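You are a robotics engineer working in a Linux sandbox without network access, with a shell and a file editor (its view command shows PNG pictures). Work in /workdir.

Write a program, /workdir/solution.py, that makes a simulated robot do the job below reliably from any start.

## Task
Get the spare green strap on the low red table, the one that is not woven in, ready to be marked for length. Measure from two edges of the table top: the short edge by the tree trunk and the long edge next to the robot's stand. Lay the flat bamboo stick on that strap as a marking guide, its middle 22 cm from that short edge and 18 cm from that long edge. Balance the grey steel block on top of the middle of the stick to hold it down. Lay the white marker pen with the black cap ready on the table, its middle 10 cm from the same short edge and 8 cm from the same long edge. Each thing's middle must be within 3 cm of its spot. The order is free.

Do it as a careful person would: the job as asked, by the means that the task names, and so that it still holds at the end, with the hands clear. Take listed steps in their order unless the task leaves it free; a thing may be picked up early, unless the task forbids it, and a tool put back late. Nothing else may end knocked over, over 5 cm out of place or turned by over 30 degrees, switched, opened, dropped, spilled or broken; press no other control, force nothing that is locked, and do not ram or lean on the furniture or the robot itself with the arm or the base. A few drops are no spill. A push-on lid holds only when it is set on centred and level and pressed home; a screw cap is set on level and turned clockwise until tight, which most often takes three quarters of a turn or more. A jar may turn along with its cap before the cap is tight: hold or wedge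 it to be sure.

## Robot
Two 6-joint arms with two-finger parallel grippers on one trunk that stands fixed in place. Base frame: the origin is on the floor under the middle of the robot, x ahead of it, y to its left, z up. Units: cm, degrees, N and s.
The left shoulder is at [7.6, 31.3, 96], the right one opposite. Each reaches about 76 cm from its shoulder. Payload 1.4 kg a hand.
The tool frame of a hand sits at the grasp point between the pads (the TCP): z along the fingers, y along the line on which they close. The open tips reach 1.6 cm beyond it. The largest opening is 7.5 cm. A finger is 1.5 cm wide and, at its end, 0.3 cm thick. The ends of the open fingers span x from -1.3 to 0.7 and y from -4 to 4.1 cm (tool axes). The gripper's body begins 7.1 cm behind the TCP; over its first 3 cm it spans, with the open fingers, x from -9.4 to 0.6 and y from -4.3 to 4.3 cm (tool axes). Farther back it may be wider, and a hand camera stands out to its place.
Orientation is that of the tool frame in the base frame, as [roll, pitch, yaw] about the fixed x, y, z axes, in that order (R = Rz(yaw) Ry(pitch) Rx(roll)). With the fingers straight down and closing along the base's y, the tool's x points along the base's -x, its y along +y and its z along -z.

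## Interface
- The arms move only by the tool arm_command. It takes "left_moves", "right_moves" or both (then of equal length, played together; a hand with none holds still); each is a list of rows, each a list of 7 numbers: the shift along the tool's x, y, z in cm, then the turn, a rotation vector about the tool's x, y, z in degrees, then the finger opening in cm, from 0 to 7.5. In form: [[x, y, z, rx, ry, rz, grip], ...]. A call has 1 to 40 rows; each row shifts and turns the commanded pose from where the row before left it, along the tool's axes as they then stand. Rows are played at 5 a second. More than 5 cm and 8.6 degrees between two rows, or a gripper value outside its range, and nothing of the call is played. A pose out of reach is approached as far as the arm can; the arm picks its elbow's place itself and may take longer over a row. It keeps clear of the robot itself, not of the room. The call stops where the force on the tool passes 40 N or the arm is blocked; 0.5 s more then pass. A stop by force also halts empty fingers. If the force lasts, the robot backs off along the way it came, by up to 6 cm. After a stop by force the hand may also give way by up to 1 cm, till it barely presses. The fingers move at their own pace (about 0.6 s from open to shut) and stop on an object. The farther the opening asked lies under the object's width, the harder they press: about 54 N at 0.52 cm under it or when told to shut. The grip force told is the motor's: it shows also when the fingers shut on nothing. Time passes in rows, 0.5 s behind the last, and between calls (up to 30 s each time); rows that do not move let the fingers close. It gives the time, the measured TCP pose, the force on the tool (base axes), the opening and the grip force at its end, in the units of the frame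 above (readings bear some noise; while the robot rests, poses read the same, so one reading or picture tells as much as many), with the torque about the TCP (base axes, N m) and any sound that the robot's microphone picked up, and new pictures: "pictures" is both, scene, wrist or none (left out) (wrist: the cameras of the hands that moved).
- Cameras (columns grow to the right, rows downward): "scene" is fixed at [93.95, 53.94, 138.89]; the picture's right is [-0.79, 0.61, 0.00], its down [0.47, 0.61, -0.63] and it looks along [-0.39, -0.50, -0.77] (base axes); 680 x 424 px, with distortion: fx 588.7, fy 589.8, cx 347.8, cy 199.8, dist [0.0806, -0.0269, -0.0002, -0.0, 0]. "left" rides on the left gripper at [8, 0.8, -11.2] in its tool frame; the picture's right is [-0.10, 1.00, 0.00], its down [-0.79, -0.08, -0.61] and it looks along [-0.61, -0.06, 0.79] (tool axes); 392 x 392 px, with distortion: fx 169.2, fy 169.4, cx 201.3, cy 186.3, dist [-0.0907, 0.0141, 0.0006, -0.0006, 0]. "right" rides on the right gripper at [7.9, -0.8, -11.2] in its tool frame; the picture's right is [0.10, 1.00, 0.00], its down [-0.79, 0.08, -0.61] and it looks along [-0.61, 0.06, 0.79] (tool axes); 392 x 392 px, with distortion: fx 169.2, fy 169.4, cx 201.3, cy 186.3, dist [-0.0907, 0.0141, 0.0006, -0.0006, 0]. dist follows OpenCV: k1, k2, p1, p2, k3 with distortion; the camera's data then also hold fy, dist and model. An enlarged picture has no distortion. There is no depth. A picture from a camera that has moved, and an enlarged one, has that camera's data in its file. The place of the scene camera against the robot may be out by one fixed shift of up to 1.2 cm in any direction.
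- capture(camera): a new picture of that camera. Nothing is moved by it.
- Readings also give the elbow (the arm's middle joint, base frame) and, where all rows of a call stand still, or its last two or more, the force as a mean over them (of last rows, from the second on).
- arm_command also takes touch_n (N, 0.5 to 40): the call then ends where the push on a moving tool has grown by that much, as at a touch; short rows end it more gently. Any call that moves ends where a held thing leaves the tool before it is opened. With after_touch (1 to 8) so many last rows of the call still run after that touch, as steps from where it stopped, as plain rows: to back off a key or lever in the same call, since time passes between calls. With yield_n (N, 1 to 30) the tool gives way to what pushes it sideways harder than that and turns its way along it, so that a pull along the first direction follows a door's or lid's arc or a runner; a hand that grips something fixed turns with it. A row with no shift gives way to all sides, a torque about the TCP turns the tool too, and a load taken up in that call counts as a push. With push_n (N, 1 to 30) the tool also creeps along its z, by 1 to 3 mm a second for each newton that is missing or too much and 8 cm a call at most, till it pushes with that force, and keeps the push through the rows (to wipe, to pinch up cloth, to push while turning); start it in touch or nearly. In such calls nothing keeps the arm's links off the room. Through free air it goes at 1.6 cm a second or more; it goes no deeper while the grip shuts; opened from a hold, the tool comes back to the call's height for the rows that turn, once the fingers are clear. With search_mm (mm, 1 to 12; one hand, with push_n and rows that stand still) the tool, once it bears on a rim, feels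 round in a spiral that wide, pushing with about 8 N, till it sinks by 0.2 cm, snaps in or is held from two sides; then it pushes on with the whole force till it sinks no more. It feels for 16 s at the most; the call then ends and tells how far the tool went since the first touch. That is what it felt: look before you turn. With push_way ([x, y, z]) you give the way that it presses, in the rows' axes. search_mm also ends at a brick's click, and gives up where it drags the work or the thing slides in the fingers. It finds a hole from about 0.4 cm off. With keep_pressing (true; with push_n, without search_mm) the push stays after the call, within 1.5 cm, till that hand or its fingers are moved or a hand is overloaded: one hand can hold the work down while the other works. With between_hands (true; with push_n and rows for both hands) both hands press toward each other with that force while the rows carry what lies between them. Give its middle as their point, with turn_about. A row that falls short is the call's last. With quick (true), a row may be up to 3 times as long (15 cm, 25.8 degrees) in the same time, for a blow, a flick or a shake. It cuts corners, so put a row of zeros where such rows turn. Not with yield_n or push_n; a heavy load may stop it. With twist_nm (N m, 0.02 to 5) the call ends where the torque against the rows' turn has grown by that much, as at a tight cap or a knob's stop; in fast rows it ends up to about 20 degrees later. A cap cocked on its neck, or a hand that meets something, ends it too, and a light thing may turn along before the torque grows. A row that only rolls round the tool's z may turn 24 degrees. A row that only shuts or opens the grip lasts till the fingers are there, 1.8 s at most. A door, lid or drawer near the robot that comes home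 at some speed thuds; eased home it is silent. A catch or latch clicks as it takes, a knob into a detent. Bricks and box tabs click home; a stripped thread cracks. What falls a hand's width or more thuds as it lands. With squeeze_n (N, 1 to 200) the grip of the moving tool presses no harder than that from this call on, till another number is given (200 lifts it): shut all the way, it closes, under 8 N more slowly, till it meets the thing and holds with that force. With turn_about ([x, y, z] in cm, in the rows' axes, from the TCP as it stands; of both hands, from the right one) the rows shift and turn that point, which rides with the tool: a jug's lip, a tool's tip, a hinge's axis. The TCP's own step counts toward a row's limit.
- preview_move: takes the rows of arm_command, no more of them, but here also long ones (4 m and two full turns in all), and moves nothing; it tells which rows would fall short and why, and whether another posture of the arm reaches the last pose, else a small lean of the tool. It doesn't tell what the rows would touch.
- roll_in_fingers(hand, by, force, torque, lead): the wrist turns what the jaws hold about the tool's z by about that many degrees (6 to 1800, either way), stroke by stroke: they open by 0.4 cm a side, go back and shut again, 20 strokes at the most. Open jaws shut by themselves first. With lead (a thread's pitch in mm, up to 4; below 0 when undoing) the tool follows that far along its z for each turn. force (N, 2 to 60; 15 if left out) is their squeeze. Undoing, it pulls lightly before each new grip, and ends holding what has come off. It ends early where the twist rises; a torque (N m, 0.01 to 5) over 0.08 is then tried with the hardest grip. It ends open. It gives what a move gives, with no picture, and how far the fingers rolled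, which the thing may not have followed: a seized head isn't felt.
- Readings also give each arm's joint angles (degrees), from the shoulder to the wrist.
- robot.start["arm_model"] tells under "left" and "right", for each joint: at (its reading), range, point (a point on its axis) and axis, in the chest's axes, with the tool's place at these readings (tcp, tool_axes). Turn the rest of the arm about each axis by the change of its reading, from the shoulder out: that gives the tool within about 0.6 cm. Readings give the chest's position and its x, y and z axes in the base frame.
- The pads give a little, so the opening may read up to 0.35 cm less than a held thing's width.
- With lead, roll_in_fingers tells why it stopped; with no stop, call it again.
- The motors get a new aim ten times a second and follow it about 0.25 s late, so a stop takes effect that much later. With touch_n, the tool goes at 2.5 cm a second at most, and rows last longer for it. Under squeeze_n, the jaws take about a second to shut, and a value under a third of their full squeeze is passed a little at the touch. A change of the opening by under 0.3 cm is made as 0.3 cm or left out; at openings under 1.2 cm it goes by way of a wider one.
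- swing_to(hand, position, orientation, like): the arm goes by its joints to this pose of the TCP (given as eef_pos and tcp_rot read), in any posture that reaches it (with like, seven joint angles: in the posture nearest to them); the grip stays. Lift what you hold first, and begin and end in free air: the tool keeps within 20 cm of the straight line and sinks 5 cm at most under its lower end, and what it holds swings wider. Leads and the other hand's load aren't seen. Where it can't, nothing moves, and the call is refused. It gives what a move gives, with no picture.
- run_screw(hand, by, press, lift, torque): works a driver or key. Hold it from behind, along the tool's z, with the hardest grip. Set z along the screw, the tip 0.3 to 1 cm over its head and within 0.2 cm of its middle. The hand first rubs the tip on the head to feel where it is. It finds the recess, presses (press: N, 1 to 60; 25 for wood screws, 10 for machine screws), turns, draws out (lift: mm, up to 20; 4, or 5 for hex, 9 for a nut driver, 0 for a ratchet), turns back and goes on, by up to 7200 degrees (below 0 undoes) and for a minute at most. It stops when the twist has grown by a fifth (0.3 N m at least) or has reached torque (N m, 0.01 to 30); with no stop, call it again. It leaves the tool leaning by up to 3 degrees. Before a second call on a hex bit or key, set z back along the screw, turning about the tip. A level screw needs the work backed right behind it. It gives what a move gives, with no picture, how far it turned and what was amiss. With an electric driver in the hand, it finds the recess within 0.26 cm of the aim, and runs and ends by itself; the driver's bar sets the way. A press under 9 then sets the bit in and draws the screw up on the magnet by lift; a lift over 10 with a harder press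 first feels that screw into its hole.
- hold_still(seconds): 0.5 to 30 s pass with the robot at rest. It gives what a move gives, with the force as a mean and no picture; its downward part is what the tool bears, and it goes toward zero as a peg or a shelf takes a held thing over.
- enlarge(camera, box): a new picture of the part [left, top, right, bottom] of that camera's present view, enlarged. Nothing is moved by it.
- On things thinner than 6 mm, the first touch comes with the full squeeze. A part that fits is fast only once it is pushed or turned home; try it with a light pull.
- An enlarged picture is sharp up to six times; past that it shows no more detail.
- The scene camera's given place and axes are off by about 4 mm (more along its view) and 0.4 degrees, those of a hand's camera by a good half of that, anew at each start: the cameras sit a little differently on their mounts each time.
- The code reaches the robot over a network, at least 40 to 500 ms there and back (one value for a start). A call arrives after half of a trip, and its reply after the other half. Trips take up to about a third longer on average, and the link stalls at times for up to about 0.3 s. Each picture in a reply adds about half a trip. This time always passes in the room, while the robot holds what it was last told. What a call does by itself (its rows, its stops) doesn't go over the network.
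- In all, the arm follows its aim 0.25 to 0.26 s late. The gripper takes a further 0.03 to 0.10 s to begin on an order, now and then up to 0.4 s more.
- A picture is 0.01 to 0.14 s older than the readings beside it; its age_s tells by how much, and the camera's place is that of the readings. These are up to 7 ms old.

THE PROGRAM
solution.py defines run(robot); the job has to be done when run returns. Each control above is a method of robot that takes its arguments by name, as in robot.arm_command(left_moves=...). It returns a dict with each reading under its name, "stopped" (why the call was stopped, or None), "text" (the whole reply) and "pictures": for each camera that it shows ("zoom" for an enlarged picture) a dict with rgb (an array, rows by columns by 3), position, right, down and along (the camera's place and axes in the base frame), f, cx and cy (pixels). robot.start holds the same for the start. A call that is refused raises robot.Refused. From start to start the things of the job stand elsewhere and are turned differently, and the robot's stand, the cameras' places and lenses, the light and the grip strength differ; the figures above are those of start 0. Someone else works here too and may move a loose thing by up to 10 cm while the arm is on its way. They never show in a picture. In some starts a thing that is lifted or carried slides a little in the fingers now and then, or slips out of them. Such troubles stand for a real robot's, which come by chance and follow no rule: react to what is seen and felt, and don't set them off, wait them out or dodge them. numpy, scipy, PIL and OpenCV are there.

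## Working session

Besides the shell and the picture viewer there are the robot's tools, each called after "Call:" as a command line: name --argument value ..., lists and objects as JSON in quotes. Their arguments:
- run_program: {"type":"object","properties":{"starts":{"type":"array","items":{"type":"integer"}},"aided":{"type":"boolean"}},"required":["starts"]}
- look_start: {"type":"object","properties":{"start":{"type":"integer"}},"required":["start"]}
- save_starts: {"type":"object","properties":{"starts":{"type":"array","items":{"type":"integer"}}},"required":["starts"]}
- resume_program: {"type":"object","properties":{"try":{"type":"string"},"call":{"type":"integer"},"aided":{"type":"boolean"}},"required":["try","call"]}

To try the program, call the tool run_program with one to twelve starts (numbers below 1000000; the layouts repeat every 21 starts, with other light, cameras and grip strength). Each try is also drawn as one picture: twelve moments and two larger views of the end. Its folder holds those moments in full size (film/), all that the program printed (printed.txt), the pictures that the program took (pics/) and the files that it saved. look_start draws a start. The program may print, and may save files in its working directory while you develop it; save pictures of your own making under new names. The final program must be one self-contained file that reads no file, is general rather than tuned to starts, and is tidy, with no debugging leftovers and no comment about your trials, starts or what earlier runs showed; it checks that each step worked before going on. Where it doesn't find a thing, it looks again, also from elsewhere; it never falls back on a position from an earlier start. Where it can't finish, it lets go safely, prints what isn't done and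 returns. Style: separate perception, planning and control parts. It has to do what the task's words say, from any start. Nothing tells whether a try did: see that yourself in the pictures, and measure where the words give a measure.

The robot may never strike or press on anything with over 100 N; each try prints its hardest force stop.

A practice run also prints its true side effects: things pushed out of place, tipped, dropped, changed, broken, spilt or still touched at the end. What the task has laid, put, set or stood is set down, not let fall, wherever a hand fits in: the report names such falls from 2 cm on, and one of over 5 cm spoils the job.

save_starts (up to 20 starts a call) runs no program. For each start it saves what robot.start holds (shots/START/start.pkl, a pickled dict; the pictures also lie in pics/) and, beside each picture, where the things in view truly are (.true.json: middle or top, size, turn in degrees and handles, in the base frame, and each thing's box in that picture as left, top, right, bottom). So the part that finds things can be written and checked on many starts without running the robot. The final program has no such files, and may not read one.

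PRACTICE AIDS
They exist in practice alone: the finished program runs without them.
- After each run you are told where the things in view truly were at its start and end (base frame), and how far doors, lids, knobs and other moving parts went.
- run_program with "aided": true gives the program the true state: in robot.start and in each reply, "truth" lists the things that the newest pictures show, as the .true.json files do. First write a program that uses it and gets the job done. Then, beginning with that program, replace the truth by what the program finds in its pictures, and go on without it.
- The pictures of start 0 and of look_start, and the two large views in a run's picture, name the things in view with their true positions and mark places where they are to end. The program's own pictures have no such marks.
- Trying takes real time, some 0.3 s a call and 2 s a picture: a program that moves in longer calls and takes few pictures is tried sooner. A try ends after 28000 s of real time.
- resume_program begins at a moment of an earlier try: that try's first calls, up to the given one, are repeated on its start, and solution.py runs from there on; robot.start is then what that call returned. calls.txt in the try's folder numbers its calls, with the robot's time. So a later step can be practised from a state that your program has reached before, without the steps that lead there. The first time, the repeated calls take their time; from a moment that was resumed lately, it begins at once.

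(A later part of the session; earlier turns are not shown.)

```bash
cd /workdir; mkdir -p dev; cat > dev/summ.py <<'E'
import pickle, json, numpy as np, cv2, sys
for s in range(40):
    d=pickle.load(open(f'shots/{s}/start.pkl','rb'))
    T={}
    for c in ['left','right','scene']:
        for t in json.load(open(f'shots/{s}/pics/000_{c}.true.json'))['things']: T[t['name']]=t
    tt=T['red table top']
    print(s,'table',tt['top'],tt['size'],tt['yaw'],'chest',d['chest position'], 'cam',d['pictures']['scene']['position'], d['pictures']['scene']['f'],d['pictures']['scene']['rgb'].shape)
    for n in ['bamboo packing stick','steel weight','marker pen']:
        t=T.get(n); print('    ',n,t and (t['centre'],t['size'],t['yaw'],t['tilt']))
    t=T['spare strap on the red table']; print('     spare',t['centre'],t['corners'])
    print('     L',d['left_eef_pos'],'R',d['right_eef_pos'], [n for n in T if 'strap' not in n and n not in ['bamboo packing stick','steel weight','marker pen','red table top','low table']])
E
python3 dev/summ.py
cat > dev/mont.py <<'E'
import pickle, numpy as np, cv2
for k in range(0,24,6):
    ims=[]
    for s in range(k,k+6):
        d=pickle.load(open(f'shots/{s}/start.pkl','rb'))
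        im=d['pictures']['scene']['rgb'][:,:,::-1].copy()
        im=cv2.resize(im,(680,424))
        cv2.putText(im,str(s),(5,25),0,1,(0,255,255),2)
        ims.append(im)
    cv2.imwrite(f'dev/m{k}.png',np.vstack([np.hstack(ims[i:i+2]) for i in (0,2,4)]))
E
python3 dev/mont.py
```

```text
0 table [55.0, -10.0, 52.0] [56.0, 38.0] 88.0 chest [-0.01, -0.01, 96.0] cam [ 93.95  53.94 138.89] 588.7 (424, 680, 3)
     bamboo packing stick ([64.2, 15.8, 52.3], [18.0, 2.2, 0.7], -180.0, 0)
     steel weight ([47.6, 6.3, 53.2], [12.0, 4.0, 2.5], 90.0, 0)
     marker pen ([37.4, -30.3, 52.9], [13.5, 2.0, 1.8], 90.0, 0)
     spare [49.5, -0.3, 52.1] [[24.5, -6.7, 52.4], [24.7, -8.2, 52.4], [74.0, 8.2, 52.3], [73.4, 9.6, 52.3]]
     L [30.89, 54.05, 66.95] R [40.04, -17.82, 69.01] []
1 table [55.0, -15.0, 52.0] [56.0, 38.0] 88.0 chest [0.01, 0.02, 95.98] cam [144.08 -47.72 130.39] 588.7 (424, 680, 3)
     bamboo packing stick ([65.9, 11.4, 52.3], [18.0, 2.2, 0.7], 180.0, 0)
     steel weight ([50.0, 0.8, 53.3], [12.0, 4.0, 2.5], 90.0, 0)
     marker pen ([37.0, -33.9, 52.9], [13.5, 2.0, 1.8], 90.0, 0)
     spare [49.5, -5.3, 52.1] [[24.5, -11.7, 52.4], [24.7, -13.2, 52.4], [74.0, 3.2, 52.3], [73.4, 4.6, 52.3]]
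     L [35.72, 16.72, 72.78] R [34.92, -19.14, 69.75] []
2 table [55.0, -15.0, 52.0] [56.0, 38.0] 88.0 chest [-0.0, 0.01, 96.01] cam [103.01 -36.91 127.88] 419.4 (424, 680, 3)
     bamboo packing stick ([53.2, 9.2, 52.3], [18.0, 2.2, 0.7], -180.0, 0)
     steel weight ([39.6, 11.3, 53.2], [12.0, 4.0, 2.5], 90.0, 0)
     marker pen ([42.4, -32.9, 53.0], [13.5, 2.0, 1.8], 90.0, 1)
     spare [49.5, -5.3, 52.1] [[24.5, -11.7, 52.4], [24.7, -13.2, 52.4], [74.0, 3.3, 52.3], [73.4, 4.6, 52.3]]
     L [36.46, 15.56, 71.7] R [35.17, -18.28, 76.09] []
3 table [60.0, -20.0, 52.0] [56.0, 38.0] 88.0 chest [0.0, 0.0, 96.0] cam [118.88 -18.57 121.81] 574.7 (424, 680, 3)
     bamboo packing stick ([49.3, 4.1, 52.3], [18.0, 2.2, 0.7], -180.0, 0)
     steel weight ([45.9, -10.6, 53.3], [12.0, 4.0, 2.5], 90.0, 0)
     marker pen ([40.5, -31.1, 52.9], [13.5, 2.0, 1.8], 90.0, 1)
     spare [54.5, -10.3, 52.1] [[29.5, -16.7, 52.5], [29.7, -18.2, 52.5], [79.0, -1.7, 52.3], [78.4, -0.4, 52.3]]
     L [37.5, 13.19, 68.86] R [33.59, -20.98, 77.44] []
4 table [60.0, -15.0, 52.0] [56.0, 38.0] 88.0 chest [0.01, 0.0, 96.0] cam [116.85  48.56 125.27] 515.5 (424, 680, 3)
     bamboo packing stick ([52.9, 12.8, 52.3], [18.0, 2.2, 0.7], -180.0, 0)
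     steel weight ([42.0, 0.4, 53.2], [12.0, 4.0, 2.5], 90.0, 0)
     marker pen ([45.2, -38.7, 52.9], [13.5, 2.0, 1.8], 90.0, 0)
     spare [54.5, -5.3, 52.1] [[29.5, -11.7, 52.4], [29.7, -13.1, 52.4], [79.0, 3.3, 52.3], [78.4, 4.6, 52.3]]
     L [33.76, 51.73, 73.13] R [36.89, -14.04, 76.61] []
5 table [55.0, -10.0, 52.0] [56.0, 38.0] 88.0 chest [0.0, -0.02, 96.01] cam [119.11 -14.88 128.95] 585.1 (424, 680, 3)
     bamboo packing stick ([65.5, 13.8, 52.3], [18.0, 2.2, 0.7], 180.0, 0)
     steel weight ([44.7, 1.1, 53.3], [12.0, 4.0, 2.5], 90.0, 0)
     marker pen ([52.6, -32.4, 52.9], [13.5, 2.0, 1.8], 90.0, 0)
     spare [49.5, -0.3, 52.1] [[24.5, -6.7, 52.4], [24.7, -8.2, 52.4], [74.0, 8.2, 52.3], [73.4, 9.6, 52.3]]
     L [32.46, 53.43, 69.95] R [43.69, -13.75, 74.78] []
6 table [55.0, -20.0, 52.0] [56.0, 38.0] 88.0 chest [0.01, 0.0, 96.02] cam [113.23  -3.02 119.73] 588.7 (424, 680, 3)
     bamboo packing stick ([56.6, 4.8, 52.3], [18.0, 2.2, 0.7], -180.0, 0)
     steel weight ([37.6, -1.2, 53.2], [12.0, 4.0, 2.5], 90.0, 0)
     marker pen ([35.4, -41.7, 52.9], [13.5, 2.0, 1.8], 90.0, 0)
     spare [49.5, -10.3, 52.1] [[24.5, -16.7, 52.4], [24.7, -18.2, 52.4], [74.0, -1.8, 52.3], [73.4, -0.4, 52.3]]
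     L [37.29, 12.96, 77.59] R [43.71, -22.13, 70.25] []
7 table [50.0, -10.0, 52.0] [56.0, 38.0] 88.0 chest [-0.01, 0.02, 95.99] cam [ 90.1   19.66 128.75] 588.7 (424, 680, 3)
     bamboo packing stick ([46.6, 12.0, 52.3], [18.0, 2.2, 0.7], 180.0, 0)
     steel weight ([33.9, -2.2, 53.3], [12.0, 4.0, 2.5], 90.0, 0)
     marker pen ([44.4, -34.4, 52.9], [13.5, 2.0, 1.8], 90.0, 0)
     spare [44.5, -0.3, 52.1] [[19.5, -6.7, 52.5], [19.7, -8.2, 52.5], [69.0, 8.2, 52.3], [68.4, 9.6, 52.3]]
     L [35.19, 18.21, 76.45] R [41.68, -18.2, 68.34] []
8 table [55.0, -5.0, 52.0] [56.0, 38.0] 88.0 chest [-0.01, 0.02, 96.01] cam [100.45  36.35 121.93] 582.0 (424, 680, 3)
     bamboo packing stick ([65.0, 16.1, 52.3], [18.0, 2.2, 0.7], -180.0, 0)
     steel weight ([38.4, 15.7, 53.2], [12.0, 4.0, 2.5], 90.0, 0)
     marker pen ([55.1, -26.3, 52.9], [13.5, 2.0, 1.8], 90.0, 0)
     spare [49.5, 4.7, 52.1] [[24.5, -1.7, 52.4], [24.7, -3.2, 52.4], [74.0, 13.2, 52.3], [73.4, 14.6, 52.3]]
     L [43.27, 27.34, 74.92] R [38.06, -10.49, 75.89] []
9 table [50.0, -10.0, 52.0] [56.0, 38.0] 88.0 chest [-0.02, 0.01, 95.99] cam [113.     7.63 111.69] 588.7 (424, 680, 3)
     bamboo packing stick ([41.5, 15.2, 52.3], [18.0, 2.2, 0.7], 180.0, 0)
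     steel weight ([36.7, 3.8, 53.3], [12.0, 4.0, 2.5], 90.0, 0)
     marker pen ([34.5, -32.6, 52.9], [13.5, 2.0, 1.8], 90.0, 0)
     spare [44.5, -0.3, 52.1] [[19.5, -6.7, 52.4], [19.7, -8.2, 52.4], [69.0, 8.2, 52.3], [68.4, 9.6, 52.3]]
     L [37.35, 21.09, 72.58] R [37.16, -13.3, 77.28] []
10 table [55.0, -20.0, 52.0] [56.0, 38.0] 88.0 chest [0.0, -0.01, 96.01] cam [119.71 -18.59 133.15] 588.7 (424, 680, 3)
     bamboo packing stick ([59.8, 3.6, 52.3], [18.0, 2.2, 0.7], -180.0, 0)
     steel weight ([43.4, -7.9, 53.3], [12.0, 4.0, 2.5], 90.0, 0)
     marker pen ([35.6, -38.1, 52.9], [13.5, 2.0, 1.8], 90.0, 0)
     spare [49.5, -10.3, 52.1] [[24.5, -16.7, 52.4], [24.7, -18.2, 52.4], [74.0, -1.8, 52.3], [73.4, -0.4, 52.3]]
     L [35.93, 47.96, 75.45] R [35.4, -17.99, 73.77] []
11 table [55.0, -10.0, 52.0] [56.0, 38.0] 88.0 chest [-0.02, -0.0, 95.99] cam [114.04 -26.94 116.13] 485.0 (424, 680, 3)
     bamboo packing stick ([62.7, 14.0, 52.3], [18.0, 2.2, 0.7], -180.0, 0)
     steel weight ([47.3, -4.8, 53.3], [12.0, 4.0, 2.5], 90.0, 0)
     marker pen ([40.4, -31.6, 52.9], [13.5, 2.0, 1.8], 90.0, 0)
     spare [49.5, -0.3, 52.1] [[24.5, -6.7, 52.4], [24.7, -8.2, 52.4], [74.0, 8.2, 52.3], [73.4, 9.6, 52.3]]
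     L [35.45, 18.13, 72.82] R [43.7, -21.68, 68.4] []
12 table [55.0, -15.0, 52.0] [56.0, 38.0] 88.0 chest [0.02, -0.02, 96.0] cam [106.35 -20.49 142.25] 528.3 (424, 680, 3)
     bamboo packing stick ([51.4, 10.2, 52.3], [18.0, 2.2, 0.7], -180.0, 0)
     steel weight ([38.8, 8.3, 53.2], [12.0, 4.0, 2.5], 90.0, 0)
     marker pen ([42.2, -36.6, 52.9], [13.5, 2.0, 1.8], 90.0, 0)
     spare [49.5, -5.3, 52.1] [[24.5, -11.7, 52.4], [24.7, -13.2, 52.4], [74.0, 3.2, 52.3], [73.4, 4.6, 52.3]]
     L [32.99, 51.81, 71.07] R [34.9, -18.97, 73.63] []
13 table [55.0, -15.0, 52.0] [56.0, 38.0] 88.0 chest [-0.0, 0.01, 95.99] cam [107.51 -10.11 127.4 ] 576.5 (424, 680, 3)
     bamboo packing stick ([42.0, 14.4, 52.3], [18.0, 2.2, 0.7], 180.0, 0)
     steel weight ([45.7, -1.3, 53.3], [12.0, 4.0, 2.5], 90.0, 0)
     marker pen ([55.6, -38.2, 52.9], [13.5, 2.0, 1.8], 90.0, 0)
     spare [49.5, -5.3, 52.1] [[24.5, -11.7, 52.4], [24.7, -13.2, 52.4], [74.0, 3.2, 52.3], [73.4, 4.6, 52.3]]
     L [39.18, 17.56, 68.16] R [40.6, -22.2, 78.27] []
14 table [60.0, -10.0, 52.0] [56.0, 38.0] 88.0 chest [-0.01, -0.01, 96.01] cam [118.62 -20.31 117.67] 502.1 (424, 680, 3)
     bamboo packing stick ([68.1, 16.4, 52.3], [18.0, 2.2, 0.7], 180.0, 0)
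     steel weight ([52.8, 2.8, 53.3], [12.0, 4.0, 2.5], 90.0, 0)
     marker pen ([58.2, -36.1, 52.9], [13.5, 2.0, 1.8], 90.0, 0)
     spare [54.5, -0.3, 52.1] [[29.5, -6.7, 52.4], [29.7, -8.2, 52.4], [79.0, 8.2, 52.3], [78.4, 9.6, 52.3]]
     L [40.93, 21.12, 74.37] R [42.04, -14.45, 77.45] []
15 table [55.0, -20.0, 52.0] [56.0, 38.0] 88.0 chest [-0.0, -0.01, 96.0] cam [100.88 -40.8  140.88] 440.9 (424, 680, 3)
     bamboo packing stick ([61.0, 4.7, 52.3], [18.0, 2.2, 0.7], -180.0, 0)
     steel weight ([39.3, -0.4, 53.2], [12.0, 4.0, 2.5], 90.0, 0)
     marker pen ([44.2, -39.0, 53.0], [13.5, 2.0, 1.8], 90.0, 1)
     spare [49.5, -10.3, 52.1] [[24.5, -16.7, 52.4], [24.7, -18.2, 52.4], [74.0, -1.8, 52.3], [73.4, -0.4, 52.3]]
     L [35.22, 48.85, 70.57] R [38.21, -23.41, 68.57] []
16 table [50.0, -15.0, 52.0] [56.0, 38.0] 88.0 chest [0.01, -0.01, 95.99] cam [ 93.74 -51.21 123.88] 413.2 (424, 680, 3)
     bamboo packing stick ([55.8, 13.6, 52.3], [18.0, 2.2, 0.7], 180.0, 0)
     steel weight ([36.8, -2.3, 53.3], [12.0, 4.0, 2.5], 90.0, 0)
     marker pen ([32.2, -40.3, 52.9], [13.5, 2.0, 1.8], 90.0, 0)
     spare [44.5, -5.3, 52.1] [[19.5, -11.7, 52.4], [19.7, -13.2, 52.4], [69.0, 3.2, 52.3], [68.4, 4.6, 52.3]]
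     L [39.46, 17.44, 74.43] R [35.35, -18.01, 71.86] []
17 table [50.0, -10.0, 52.0] [56.0, 38.0] 88.0 chest [-0.0, -0.01, 96.0] cam [112.13  48.39 123.15] 533.5 (424, 680, 3)
     bamboo packing stick ([65.0, 15.9, 52.3], [18.0, 2.2, 0.7], -180.0, 0)
     steel weight ([35.5, 1.7, 53.3], [12.0, 4.0, 2.5], 90.0, 0)
     marker pen ([32.9, -27.1, 53.0], [13.5, 2.0, 1.8], 90.0, 0)
     spare [44.5, -0.3, 52.1] [[19.5, -6.7, 52.5], [19.7, -8.2, 52.5], [69.0, 8.2, 52.3], [68.4, 9.6, 52.3]]
     L [31.49, 54.37, 73.17] R [37.21, -13.2, 74.83] []
18 table [55.0, -15.0, 52.0] [56.0, 38.0] 88.0 chest [-0.01, -0.01, 95.99] cam [100.44 -30.32 132.99] 422.4 (424, 680, 3)
     bamboo packing stick ([66.2, 10.9, 52.3], [18.0, 2.2, 0.7], -180.0, 0)
     steel weight ([44.7, 11.6, 53.2], [12.0, 4.0, 2.5], 90.0, 0)
     marker pen ([38.3, -31.1, 53.0], [13.5, 2.0, 1.8], 90.0, 1)
     spare [49.5, -5.3, 52.1] [[24.5, -11.7, 52.4], [24.7, -13.2, 52.4], [74.0, 3.2, 52.3], [73.4, 4.6, 52.3]]
     L [42.16, 19.61, 69.48] R [37.78, -11.4, 72.26] []
19 table [50.0, -20.0, 52.0] [56.0, 38.0] 88.0 chest [-0.01, -0.02, 95.98] cam [141.75   3.08 134.14] 588.7 (424, 680, 3)
     bamboo packing stick ([58.1, 8.3, 52.3], [18.0, 2.2, 0.7], -180.0, 0)
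     steel weight ([33.7, 0.6, 53.2], [12.0, 4.0, 2.5], 90.0, 0)
     marker pen ([44.5, -39.3, 52.9], [13.5, 2.0, 1.8], 90.0, 0)
     spare [44.5, -10.3, 52.1] [[19.5, -16.7, 52.4], [19.7, -18.2, 52.4], [69.0, -1.8, 52.3], [68.4, -0.4, 52.3]]
     L [36.79, 14.98, 74.6] R [35.66, -17.54, 68.24] []
20 table [60.0, -15.0, 52.0] [56.0, 38.0] 88.0 chest [-0.01, 0.0, 96.0] cam [113.5   49.5  127.47] 517.9 (424, 680, 3)
     bamboo packing stick ([63.1, 11.8, 52.3], [18.0, 2.2, 0.7], -180.0, 0)
     steel weight ([49.7, -11.8, 53.3], [12.0, 4.0, 2.5], 90.0, 0)
     marker pen ([54.1, -38.9, 52.9], [13.5, 2.0, 1.8], 90.0, 0)
     spare [54.5, -5.3, 52.1] [[29.5, -11.7, 52.4], [29.7, -13.2, 52.4], [79.0, 3.2, 52.3], [78.4, 4.6, 52.3]]
     L [34.29, 50.45, 75.57] R [36.92, -20.23, 71.21] []
21 table [55.0, -10.0, 52.0] [56.0, 38.0] 88.0 chest [0.01, 0.0, 96.0] cam [116.06   5.07 113.9 ] 567.9 (424, 680, 3)
     bamboo packing stick ([64.2, 15.8, 52.3], [18.0, 2.2, 0.7], -180.0, 0)
     steel weight ([47.6, 6.3, 53.2], [12.0, 4.0, 2.5], 90.0, 0)
     marker pen ([37.4, -30.3, 52.9], [13.5, 2.0, 1.8], 90.0, 0)
     spare [49.5, -0.3, 52.1] [[24.5, -6.7, 52.4], [24.7, -8.2, 52.4], [74.0, 8.2, 52.3], [73.4, 9.6, 52.3]]
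     L [36.12, 16.59, 76.51] R [36.09, -16.67, 70.04] []
22 table [55.0, -15.0, 52.0] [56.0, 38.0] 88.0 chest [-0.01, -0.0, 96.01] cam [145.12 -44.09 145.39] 588.7 (424, 680, 3)
     bamboo packing stick ([65.9, 11.4, 52.3], [18.0, 2.2, 0.7], 180.0, 0)
     steel weight ([50.0, 0.8, 53.3], [12.0, 4.0, 2.5], 90.0, 0)
     marker pen ([37.0, -33.9, 52.9], [13.5, 2.0, 1.8], 90.0, 0)
     spare [49.5, -5.3, 52.1] [[24.5, -11.7, 52.4], [24.7, -13.2, 52.4], [74.0, 3.2, 52.3], [73.4, 4.6, 52.3]]
     L [33.33, 51.87, 74.0] R [42.55, -20.12, 76.35] []
23 table [55.0, -15.0, 52.0] [56.0, 38.0] 88.0 chest [0.01, 0.01, 95.99] cam [ 10.72 -82.06 109.15] 588.7 (424, 680, 3)
     bamboo packing stick ([53.2, 9.2, 52.3], [18.0, 2.2, 0.7], -180.0, 0)
     steel weight ([39.6, 11.3, 53.2], [12.0, 4.0, 2.5], 90.0, 0)
     marker pen ([42.4, -32.9, 53.0], [13.5, 2.0, 1.8], 90.0, 1)
     spare [49.5, -5.3, 52.1] [[24.5, -11.7, 52.4], [24.7, -13.2, 52.4], [74.0, 3.2, 52.3], [73.4, 4.6, 52.3]]
     L [41.29, 21.35, 74.26] R [43.0, -18.76, 76.45] []
24 table [60.0, -20.0, 52.0] [56.0, 38.0] 88.0 chest [-0.01, 0.01, 96.0] cam [103.95  70.   115.6 ] 579.9 (424, 680, 3)
     bamboo packing stick ([49.3, 4.1, 52.3], [18.0, 2.2, 0.7], 180.0, 0)
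     steel weight ([45.9, -10.6, 53.3], [12.0, 4.0, 2.5], 90.0, 0)
     marker pen ([40.5, -31.1, 52.9], [13.5, 2.0, 1.8], 90.0, 1)
     spare [54.5, -10.3, 52.1] [[29.5, -16.7, 52.5], [29.7, -18.2, 52.5], [79.0, -1.8, 52.3], [78.4, -0.4, 52.3]]
     L [35.38, 48.26, 67.26] R [42.47, -20.44, 77.37] []
25 table [60.0, -15.0, 52.0] [56.0, 38.0] 88.0 chest [-0.0, 0.0, 95.99] cam [129.8   29.42 120.28] 513.4 (424, 680, 3)
     bamboo packing stick ([52.9, 12.8, 52.3], [18.0, 2.2, 0.7], 180.0, 0)
     steel weight ([42.0, 0.4, 53.2], [12.0, 4.0, 2.5], 90.0, 0)
     marker pen ([45.2, -38.7, 52.9], [13.5, 2.0, 1.8], 90.0, 0)
     spare [54.5, -5.3, 52.1] [[29.5, -11.7, 52.4], [29.7, -13.2, 52.4], [79.0, 3.2, 52.3], [78.4, 4.6, 52.3]]
     L [33.74, 51.68, 71.61] R [35.87, -16.98, 73.19] []
26 table [55.0, -10.0, 52.0] [56.0, 38.0] 88.0 chest [0.01, -0.0, 96.01] cam [112.84  -3.29 122.23] 559.9 (424, 680, 3)
     bamboo packing stick ([65.5, 13.8, 52.3], [18.0, 2.2, 0.7], 180.0, 0)
     steel weight ([44.7, 1.1, 53.3], [12.0, 4.0, 2.5], 90.0, 0)
     marker pen ([52.6, -32.4, 52.9], [13.5, 2.0, 1.8], 90.0, 0)
     spare [49.5, -0.3, 52.1] [[24.5, -6.7, 52.4], [24.7, -8.2, 52.4], [74.0, 8.2, 52.3], [73.4, 9.6, 52.3]]
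     L [45.0, 22.89, 77.73] R [37.66, -11.81, 68.89] []
27 table [55.0, -20.0, 52.0] [56.0, 38.0] 88.0 chest [0.02, 0.0, 96.0] cam [139.62  70.68 135.19] 588.7 (424, 680, 3)
     bamboo packing stick ([56.6, 4.8, 52.3], [18.0, 2.2, 0.7], -180.0, 0)
     steel weight ([37.6, -1.2, 53.2], [12.0, 4.0, 2.5], 90.0, 0)
     marker pen ([35.4, -41.7, 52.9], [13.5, 2.0, 1.8], 90.0, 0)
     spare [49.5, -10.3, 52.1] [[24.5, -16.7, 52.4], [24.7, -18.2, 52.4], [74.0, -1.8, 52.3], [73.4, -0.4, 52.3]]
     L [35.55, 48.24, 67.97] R [34.43, -24.86, 69.77] []
28 table [50.0, -10.0, 52.0] [56.0, 38.0] 88.0 chest [-0.0, -0.02, 96.01] cam [ 91.9  -48.9  123.45] 447.8 (424, 680, 3)
     bamboo packing stick ([46.6, 12.0, 52.3], [18.0, 2.2, 0.7], -180.0, 0)
     steel weight ([33.9, -2.2, 53.3], [12.0, 4.0, 2.5], 90.0, 0)
     marker pen ([44.4, -34.4, 52.9], [13.5, 2.0, 1.8], 90.0, 0)
     spare [44.5, -0.3, 52.1] [[19.5, -6.7, 52.5], [19.7, -8.2, 52.5], [69.0, 8.2, 52.3], [68.4, 9.6, 52.3]]
     L [37.61, 12.62, 70.09] R [36.54, -15.0, 76.21] []
29 table [55.0, -5.0, 52.0] [56.0, 38.0] 88.0 chest [-0.0, -0.01, 95.99] cam [ 27.52 -79.38 108.97] 588.7 (424, 680, 3)
     bamboo packing stick ([65.0, 16.1, 52.3], [18.0, 2.2, 0.7], -180.0, 0)
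     steel weight ([38.4, 15.7, 53.2], [12.0, 4.0, 2.5], 90.0, 0)
     marker pen ([55.1, -26.3, 52.9], [13.5, 2.0, 1.8], 90.0, 0)
     spare [49.5, 4.7, 52.1] [[24.5, -1.7, 52.4], [24.7, -3.2, 52.4], [74.0, 13.2, 52.3], [73.4, 14.6, 52.3]]
     L [34.95, 18.44, 67.91] R [41.34, -9.23, 75.14] []
30 table [50.0, -10.0, 52.0] [56.0, 38.0] 88.0 chest [-0.01, 0.0, 96.01] cam [106.33 -16.09 121.49] 522.1 (424, 680, 3)
     bamboo packing stick ([41.5, 15.2, 52.3], [18.0, 2.2, 0.7], -180.0, 0)
     steel weight ([36.7, 3.8, 53.3], [12.0, 4.0, 2.5], 90.0, 0)
     marker pen ([34.5, -32.6, 52.9], [13.5, 2.0, 1.8], 90.0, 0)
     spare [44.5, -0.3, 52.1] [[19.5, -6.7, 52.4], [19.7, -8.2, 52.4], [69.0, 8.2, 52.3], [68.4, 9.6, 52.3]]
     L [36.81, 14.13, 77.11] R [35.79, -16.93, 77.75] []
31 table [55.0, -20.0, 52.0] [56.0, 38.0] 88.0 chest [-0.02, 0.0, 96.0] cam [132.49 -21.56 151.55] 588.7 (424, 680, 3)
     bamboo packing stick ([59.8, 3.6, 52.3], [18.0, 2.2, 0.7], -180.0, 0)
     steel weight ([43.4, -7.9, 53.3], [12.0, 4.0, 2.5], 90.0, 0)
     marker pen ([35.6, -38.1, 52.9], [13.5, 2.0, 1.8], 90.0, 0)
     spare [49.5, -10.3, 52.1] [[24.5, -16.7, 52.4], [24.7, -18.2, 52.4], [74.0, -1.8, 52.3], [73.4, -0.4, 52.3]]
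     L [38.21, 10.5, 69.76] R [38.71, -21.68, 78.13] []
32 table [55.0, -10.0, 52.0] [56.0, 38.0] 88.0 chest [0.01, 0.0, 96.0] cam [107.84 -16.92 127.12] 493.2 (424, 680, 3)
     bamboo packing stick ([62.7, 14.0, 52.3], [18.0, 2.2, 0.7], -180.0, 0)
     steel weight ([47.3, -4.8, 53.3], [12.0, 4.0, 2.5], 90.0, 0)
     marker pen ([40.4, -31.6, 52.9], [13.5, 2.0, 1.8], 90.0, 0)
     spare [49.5, -0.3, 52.1] [[24.5, -6.7, 52.4], [24.7, -8.2, 52.4], [74.0, 8.2, 52.3], [73.4, 9.6, 52.3]]
     L [44.94, 21.93, 69.46] R [44.79, -19.07, 68.3] []
33 table [55.0, -15.0, 52.0] [56.0, 38.0] 88.0 chest [0.0, -0.03, 96.01] cam [ 55.35 -86.67 114.19] 527.5 (424, 680, 3)
     bamboo packing stick ([51.4, 10.2, 52.3], [18.0, 2.2, 0.7], -180.0, 0)
     steel weight ([38.8, 8.3, 53.2], [12.0, 4.0, 2.5], 90.0, 0)
     marker pen ([42.2, -36.6, 52.9], [13.5, 2.0, 1.8], 90.0, 0)
     spare [49.5, -5.3, 52.1] [[24.5, -11.7, 52.4], [24.7, -13.2, 52.4], [74.0, 3.2, 52.3], [73.4, 4.6, 52.3]]
     L [41.98, 16.53, 76.46] R [36.59, -15.06, 72.05] []
34 table [55.0, -15.0, 52.0] [56.0, 38.0] 88.0 chest [-0.02, 0.0, 95.99] cam [ 14.33 -66.63 127.59] 588.7 (424, 680, 3)
     bamboo packing stick ([42.0, 14.4, 52.3], [18.0, 2.2, 0.7], 180.0, 0)
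     steel weight ([45.7, -1.3, 53.3], [12.0, 4.0, 2.5], 90.0, 0)
     marker pen ([55.6, -38.2, 52.9], [13.5, 2.0, 1.8], 90.0, 0)
     spare [49.5, -5.3, 52.1] [[24.5, -11.7, 52.4], [24.7, -13.2, 52.4], [74.0, 3.2, 52.3], [73.4, 4.6, 52.3]]
     L [38.21, 10.84, 69.24] R [43.54, -19.01, 68.67] []
35 table [60.0, -10.0, 52.0] [56.0, 38.0] 88.0 chest [-0.01, 0.01, 95.99] cam [102.97  96.36 147.26] 588.7 (424, 680, 3)
     bamboo packing stick ([68.1, 16.4, 52.3], [18.0, 2.2, 0.7], 180.0, 0)
     steel weight ([52.8, 2.8, 53.3], [12.0, 4.0, 2.5], 90.0, 0)
     marker pen ([58.2, -36.1, 52.9], [13.5, 2.0, 1.8], 90.0, 0)
     spare [54.5, -0.3, 52.1] [[29.5, -6.7, 52.4], [29.7, -8.2, 52.4], [79.0, 8.2, 52.3], [78.4, 9.6, 52.3]]
     L [31.96, 53.48, 74.6] R [37.8, -11.57, 67.25] []
36 table [55.0, -20.0, 52.0] [56.0, 38.0] 88.0 chest [-0.0, 0.01, 96.0] cam [118.22 -38.47 110.27] 501.8 (424, 680, 3)
     bamboo packing stick ([61.0, 4.7, 52.3], [18.0, 2.2, 0.7], -180.0, 0)
     steel weight ([39.3, -0.4, 53.2], [12.0, 4.0, 2.5], 90.0, 0)
     marker pen ([44.2, -39.0, 53.0], [13.5, 2.0, 1.8], 90.0, 1)
     spare [49.5, -10.3, 52.1] [[24.5, -16.7, 52.4], [24.7, -18.2, 52.4], [74.0, -1.8, 52.3], [73.4, -0.4, 52.3]]
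     L [38.0, 11.32, 70.71] R [46.1, -28.43, 72.53] []
37 table [50.0, -15.0, 52.0] [56.0, 38.0] 88.0 chest [0.02, -0.0, 96.0] cam [145.74 -45.95 134.35] 588.7 (424, 680, 3)
     bamboo packing stick ([55.8, 13.6, 52.3], [18.0, 2.2, 0.7], 180.0, 0)
     steel weight ([36.8, -2.3, 53.3], [12.0, 4.0, 2.5], 90.0, 0)
     marker pen ([32.2, -40.3, 52.9], [13.5, 2.0, 1.8], 90.0, 0)
     spare [44.5, -5.3, 52.1] [[19.5, -11.7, 52.4], [19.7, -13.2, 52.4], [69.0, 3.2, 52.3], [68.4, 4.6, 52.3]]
     L [34.17, 51.19, 78.12] R [34.53, -19.72, 68.78] []
38 table [50.0, -10.0, 52.0] [56.0, 38.0] 88.0 chest [-0.01, -0.01, 96.0] cam [ 78.52  43.17 124.34] 588.7 (424, 680, 3)
     bamboo packing stick ([65.0, 15.9, 52.3], [18.0, 2.2, 0.7], 180.0, 0)
     steel weight ([35.5, 1.7, 53.3], [12.0, 4.0, 2.5], 90.0, 0)
     marker pen ([32.9, -27.1, 53.0], [13.5, 2.0, 1.8], 90.0, 0)
     spare [44.5, -0.3, 52.1] [[19.5, -6.7, 52.5], [19.7, -8.2, 52.5], [69.0, 8.2, 52.3], [68.4, 9.6, 52.3]]
     L [33.81, 20.74, 74.43] R [44.5, -19.62, 67.56] []
39 table [55.0, -15.0, 52.0] [56.0, 38.0] 88.0 chest [-0.03, 0.02, 96.01] cam [114.02  -4.89 120.53] 546.9 (424, 680, 3)
     bamboo packing stick ([66.2, 10.9, 52.3], [18.0, 2.2, 0.7], -180.0, 0)
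     steel weight ([44.7, 11.6, 53.2], [12.0, 4.0, 2.5], 90.0, 0)
     marker pen ([38.3, -31.1, 53.0], [13.5, 2.0, 1.8], 90.0, 1)
     spare [49.5, -5.3, 52.1] [[24.5, -11.7, 52.4], [24.7, -13.2, 52.4], [74.0, 3.2, 52.3], [73.4, 4.6, 52.3]]
     L [37.24, 14.14, 70.06] R [42.57, -15.74, 69.36] []
```

View /workdir/dev/m0.png

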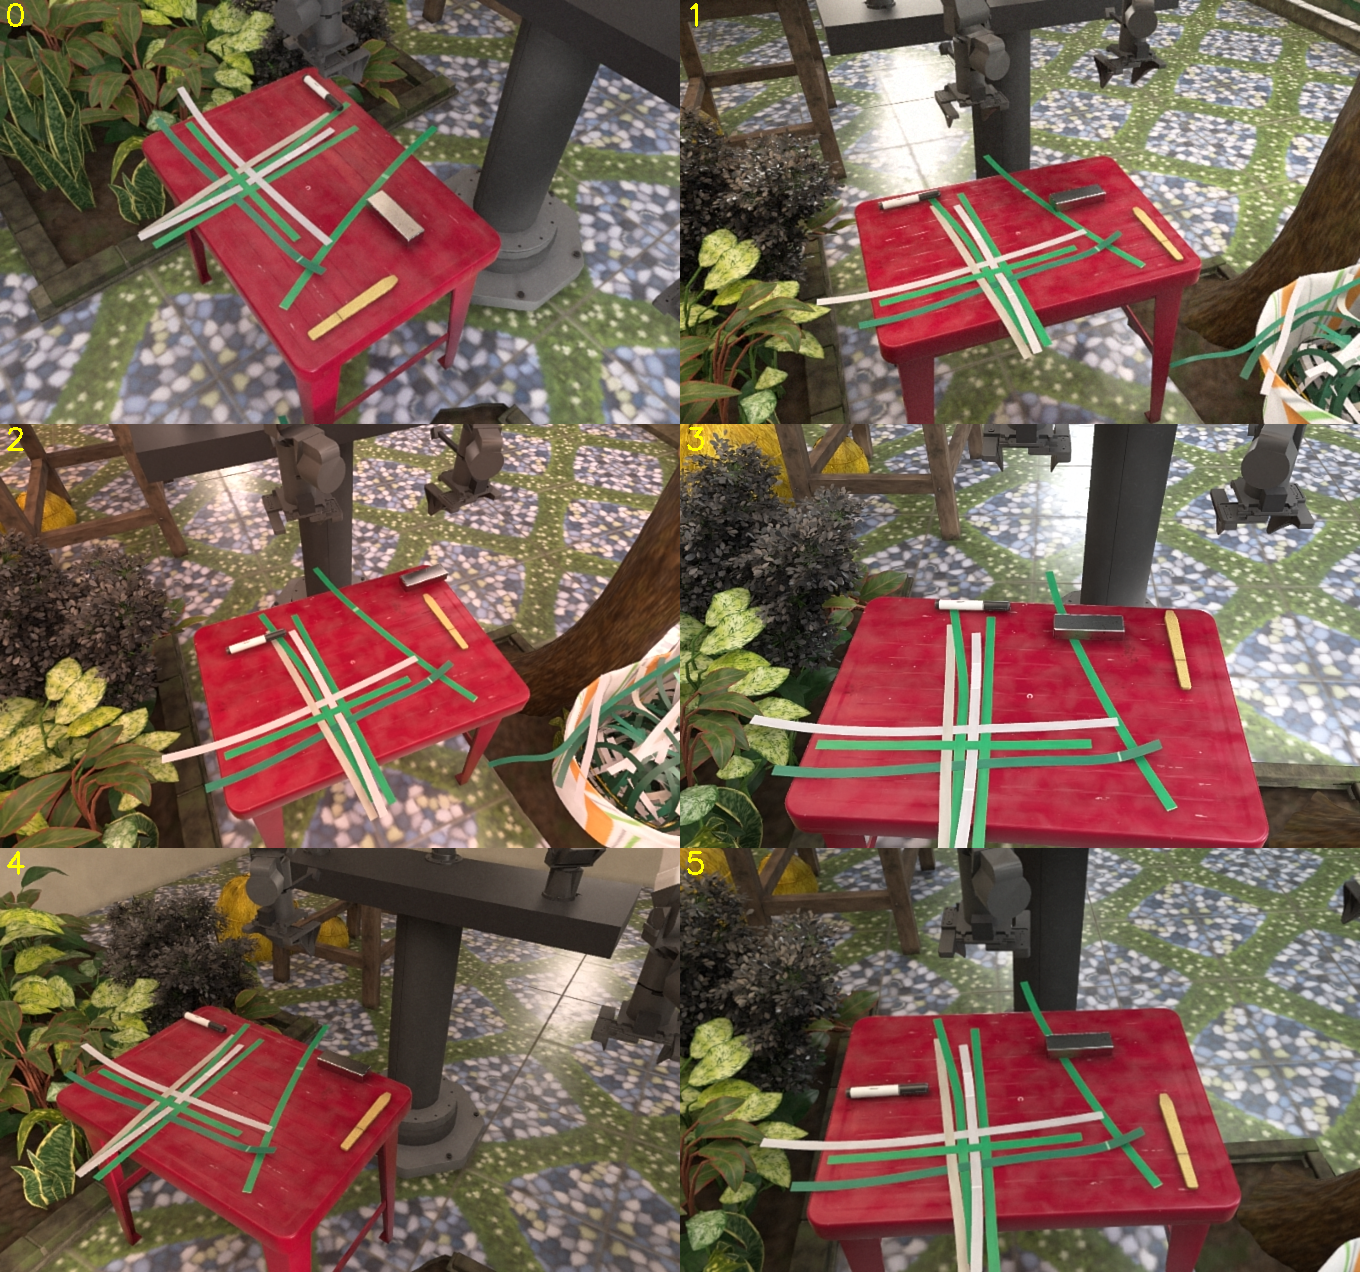

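View /workdir/dev/m6.png

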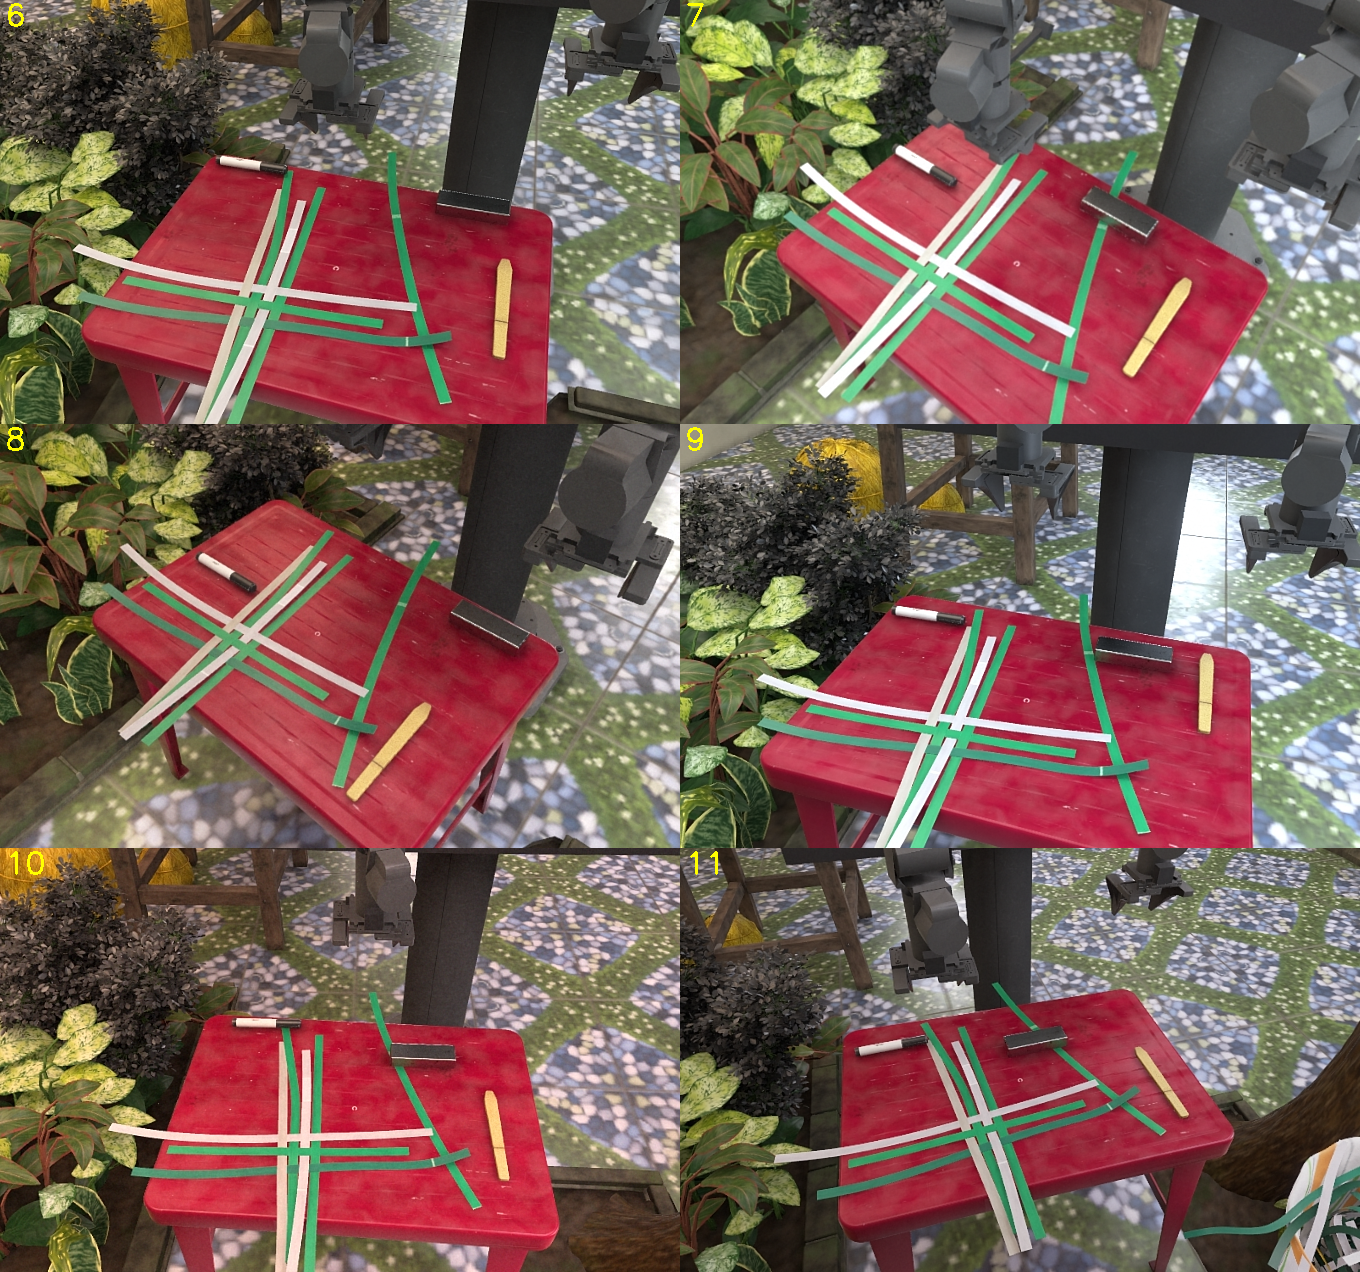

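View /workdir/dev/m18.png

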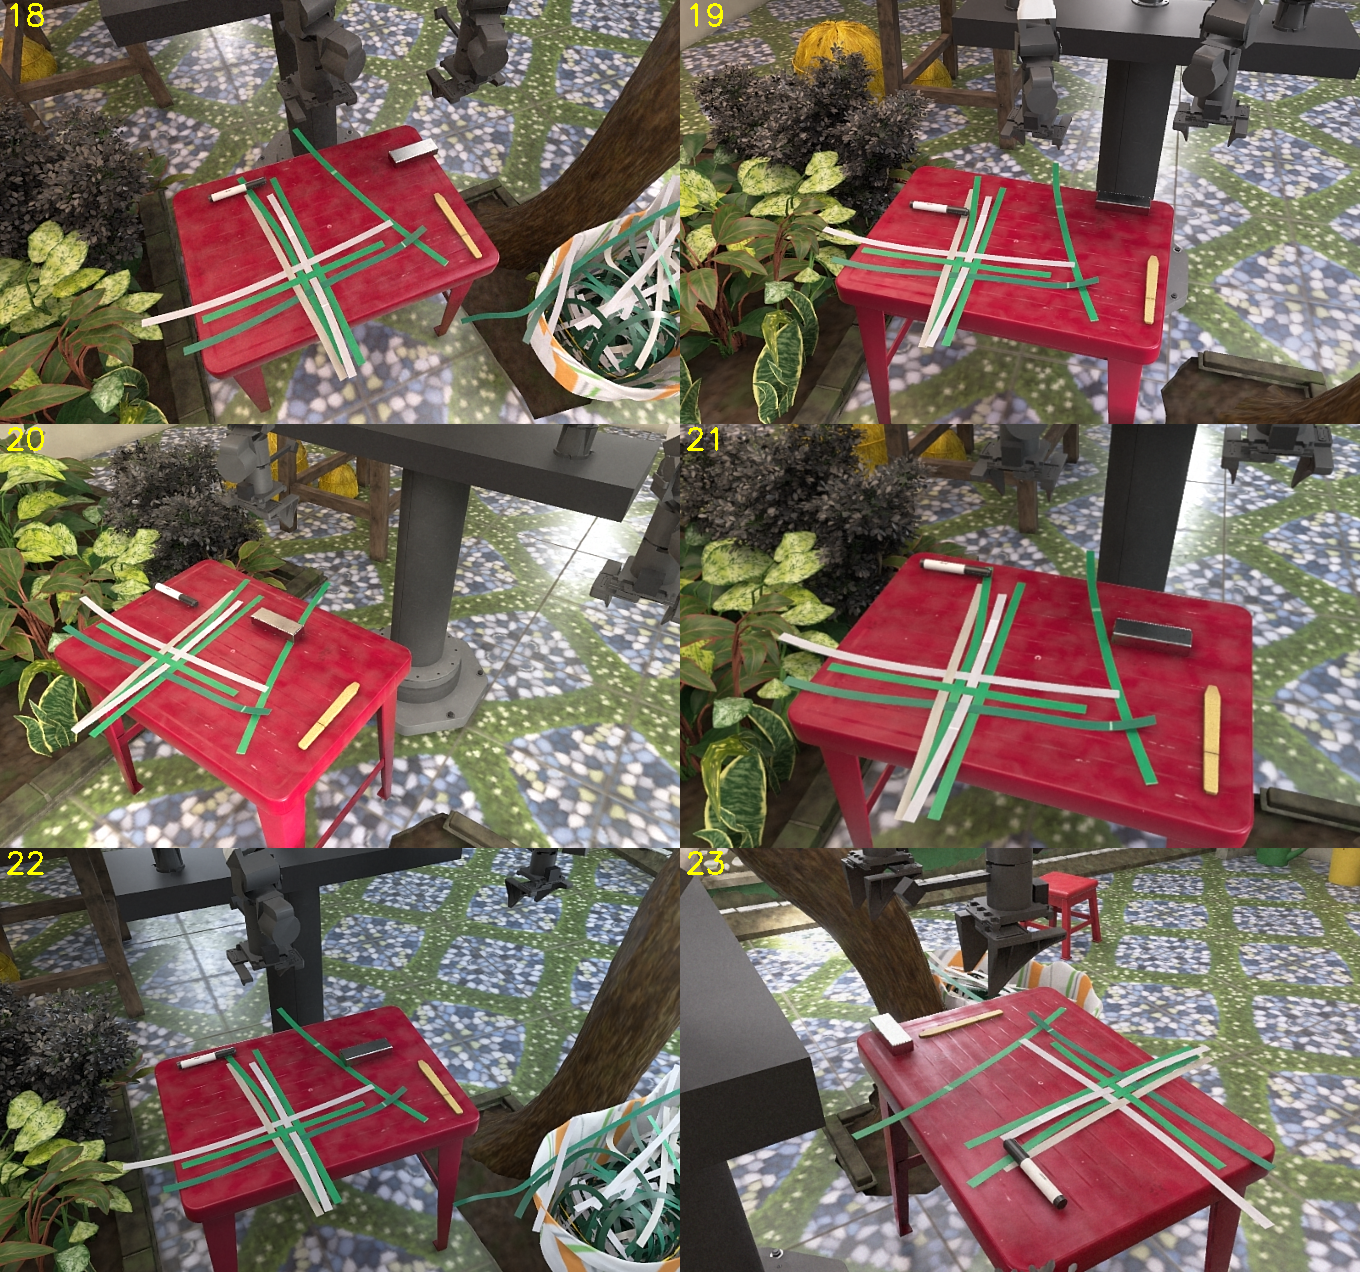

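```bash
cd /workdir; cat > dev/mont2.py <<'E'
import pickle, numpy as np, cv2
ims=[]
for s in [1,3,7,8,9,13]:
    d=pickle.load(open(f'shots/{s}/start.pkl','rb'))
    for c in ('left','right'):
        im=d['pictures'][c]['rgb'][:,:,::-1].copy()
        print(s,c,im.shape,d['pictures'][c]['f'],d['pictures'][c]['cx'],d['pictures'][c]['cy'],d['pictures'][c]['dist'])
        im=cv2.resize(im,(392,392))
        cv2.putText(im,f'{s}{c}',(5,25),0,1,(0,255,255),2)
        ims.append(im)
cv2.imwrite(f'dev/w.png',np.vstack([np.hstack(ims[i:i+4]) for i in (0,4,8)]))
E
python3 dev/mont2.py
```

```text
1 left (392, 392, 3) 169.2 201.3 186.3 [-0.0907  0.0141  0.0006 -0.0006  0.    ]
1 right (392, 392, 3) 169.2 201.3 186.3 [-0.0907  0.0141  0.0006 -0.0006  0.    ]
3 left (392, 392, 3) 169.2 201.3 186.3 [-0.0907  0.0141  0.0006 -0.0006  0.    ]
3 right (392, 392, 3) 169.2 201.3 186.3 [-0.0907  0.0141  0.0006 -0.0006  0.    ]
7 left (392, 392, 3) 169.2 201.3 186.3 [-0.0907  0.0141  0.0006 -0.0006  0.    ]
7 right (392, 392, 3) 169.2 201.3 186.3 [-0.0907  0.0141  0.0006 -0.0006  0.    ]
8 left (392, 392, 3) 169.2 201.3 186.3 [-0.0907  0.0141  0.0006 -0.0006  0.    ]
8 right (392, 392, 3) 169.2 201.3 186.3 [-0.0907  0.0141  0.0006 -0.0006  0.    ]
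9 left (392, 392, 3) 169.2 201.3 186.3 [-0.0907  0.0141  0.0006 -0.0006  0.    ]
9 right (392, 392, 3) 169.2 201.3 186.3 [-0.0907  0.0141  0.0006 -0.0006  0.    ]
13 left (392, 392, 3) 169.2 201.3 186.3 [-0.0907  0.0141  0.0006 -0.0006  0.    ]
13 right (392, 392, 3) 169.2 201.3 186.3 [-0.0907  0.0141  0.0006 -0.0006  0.    ]
```

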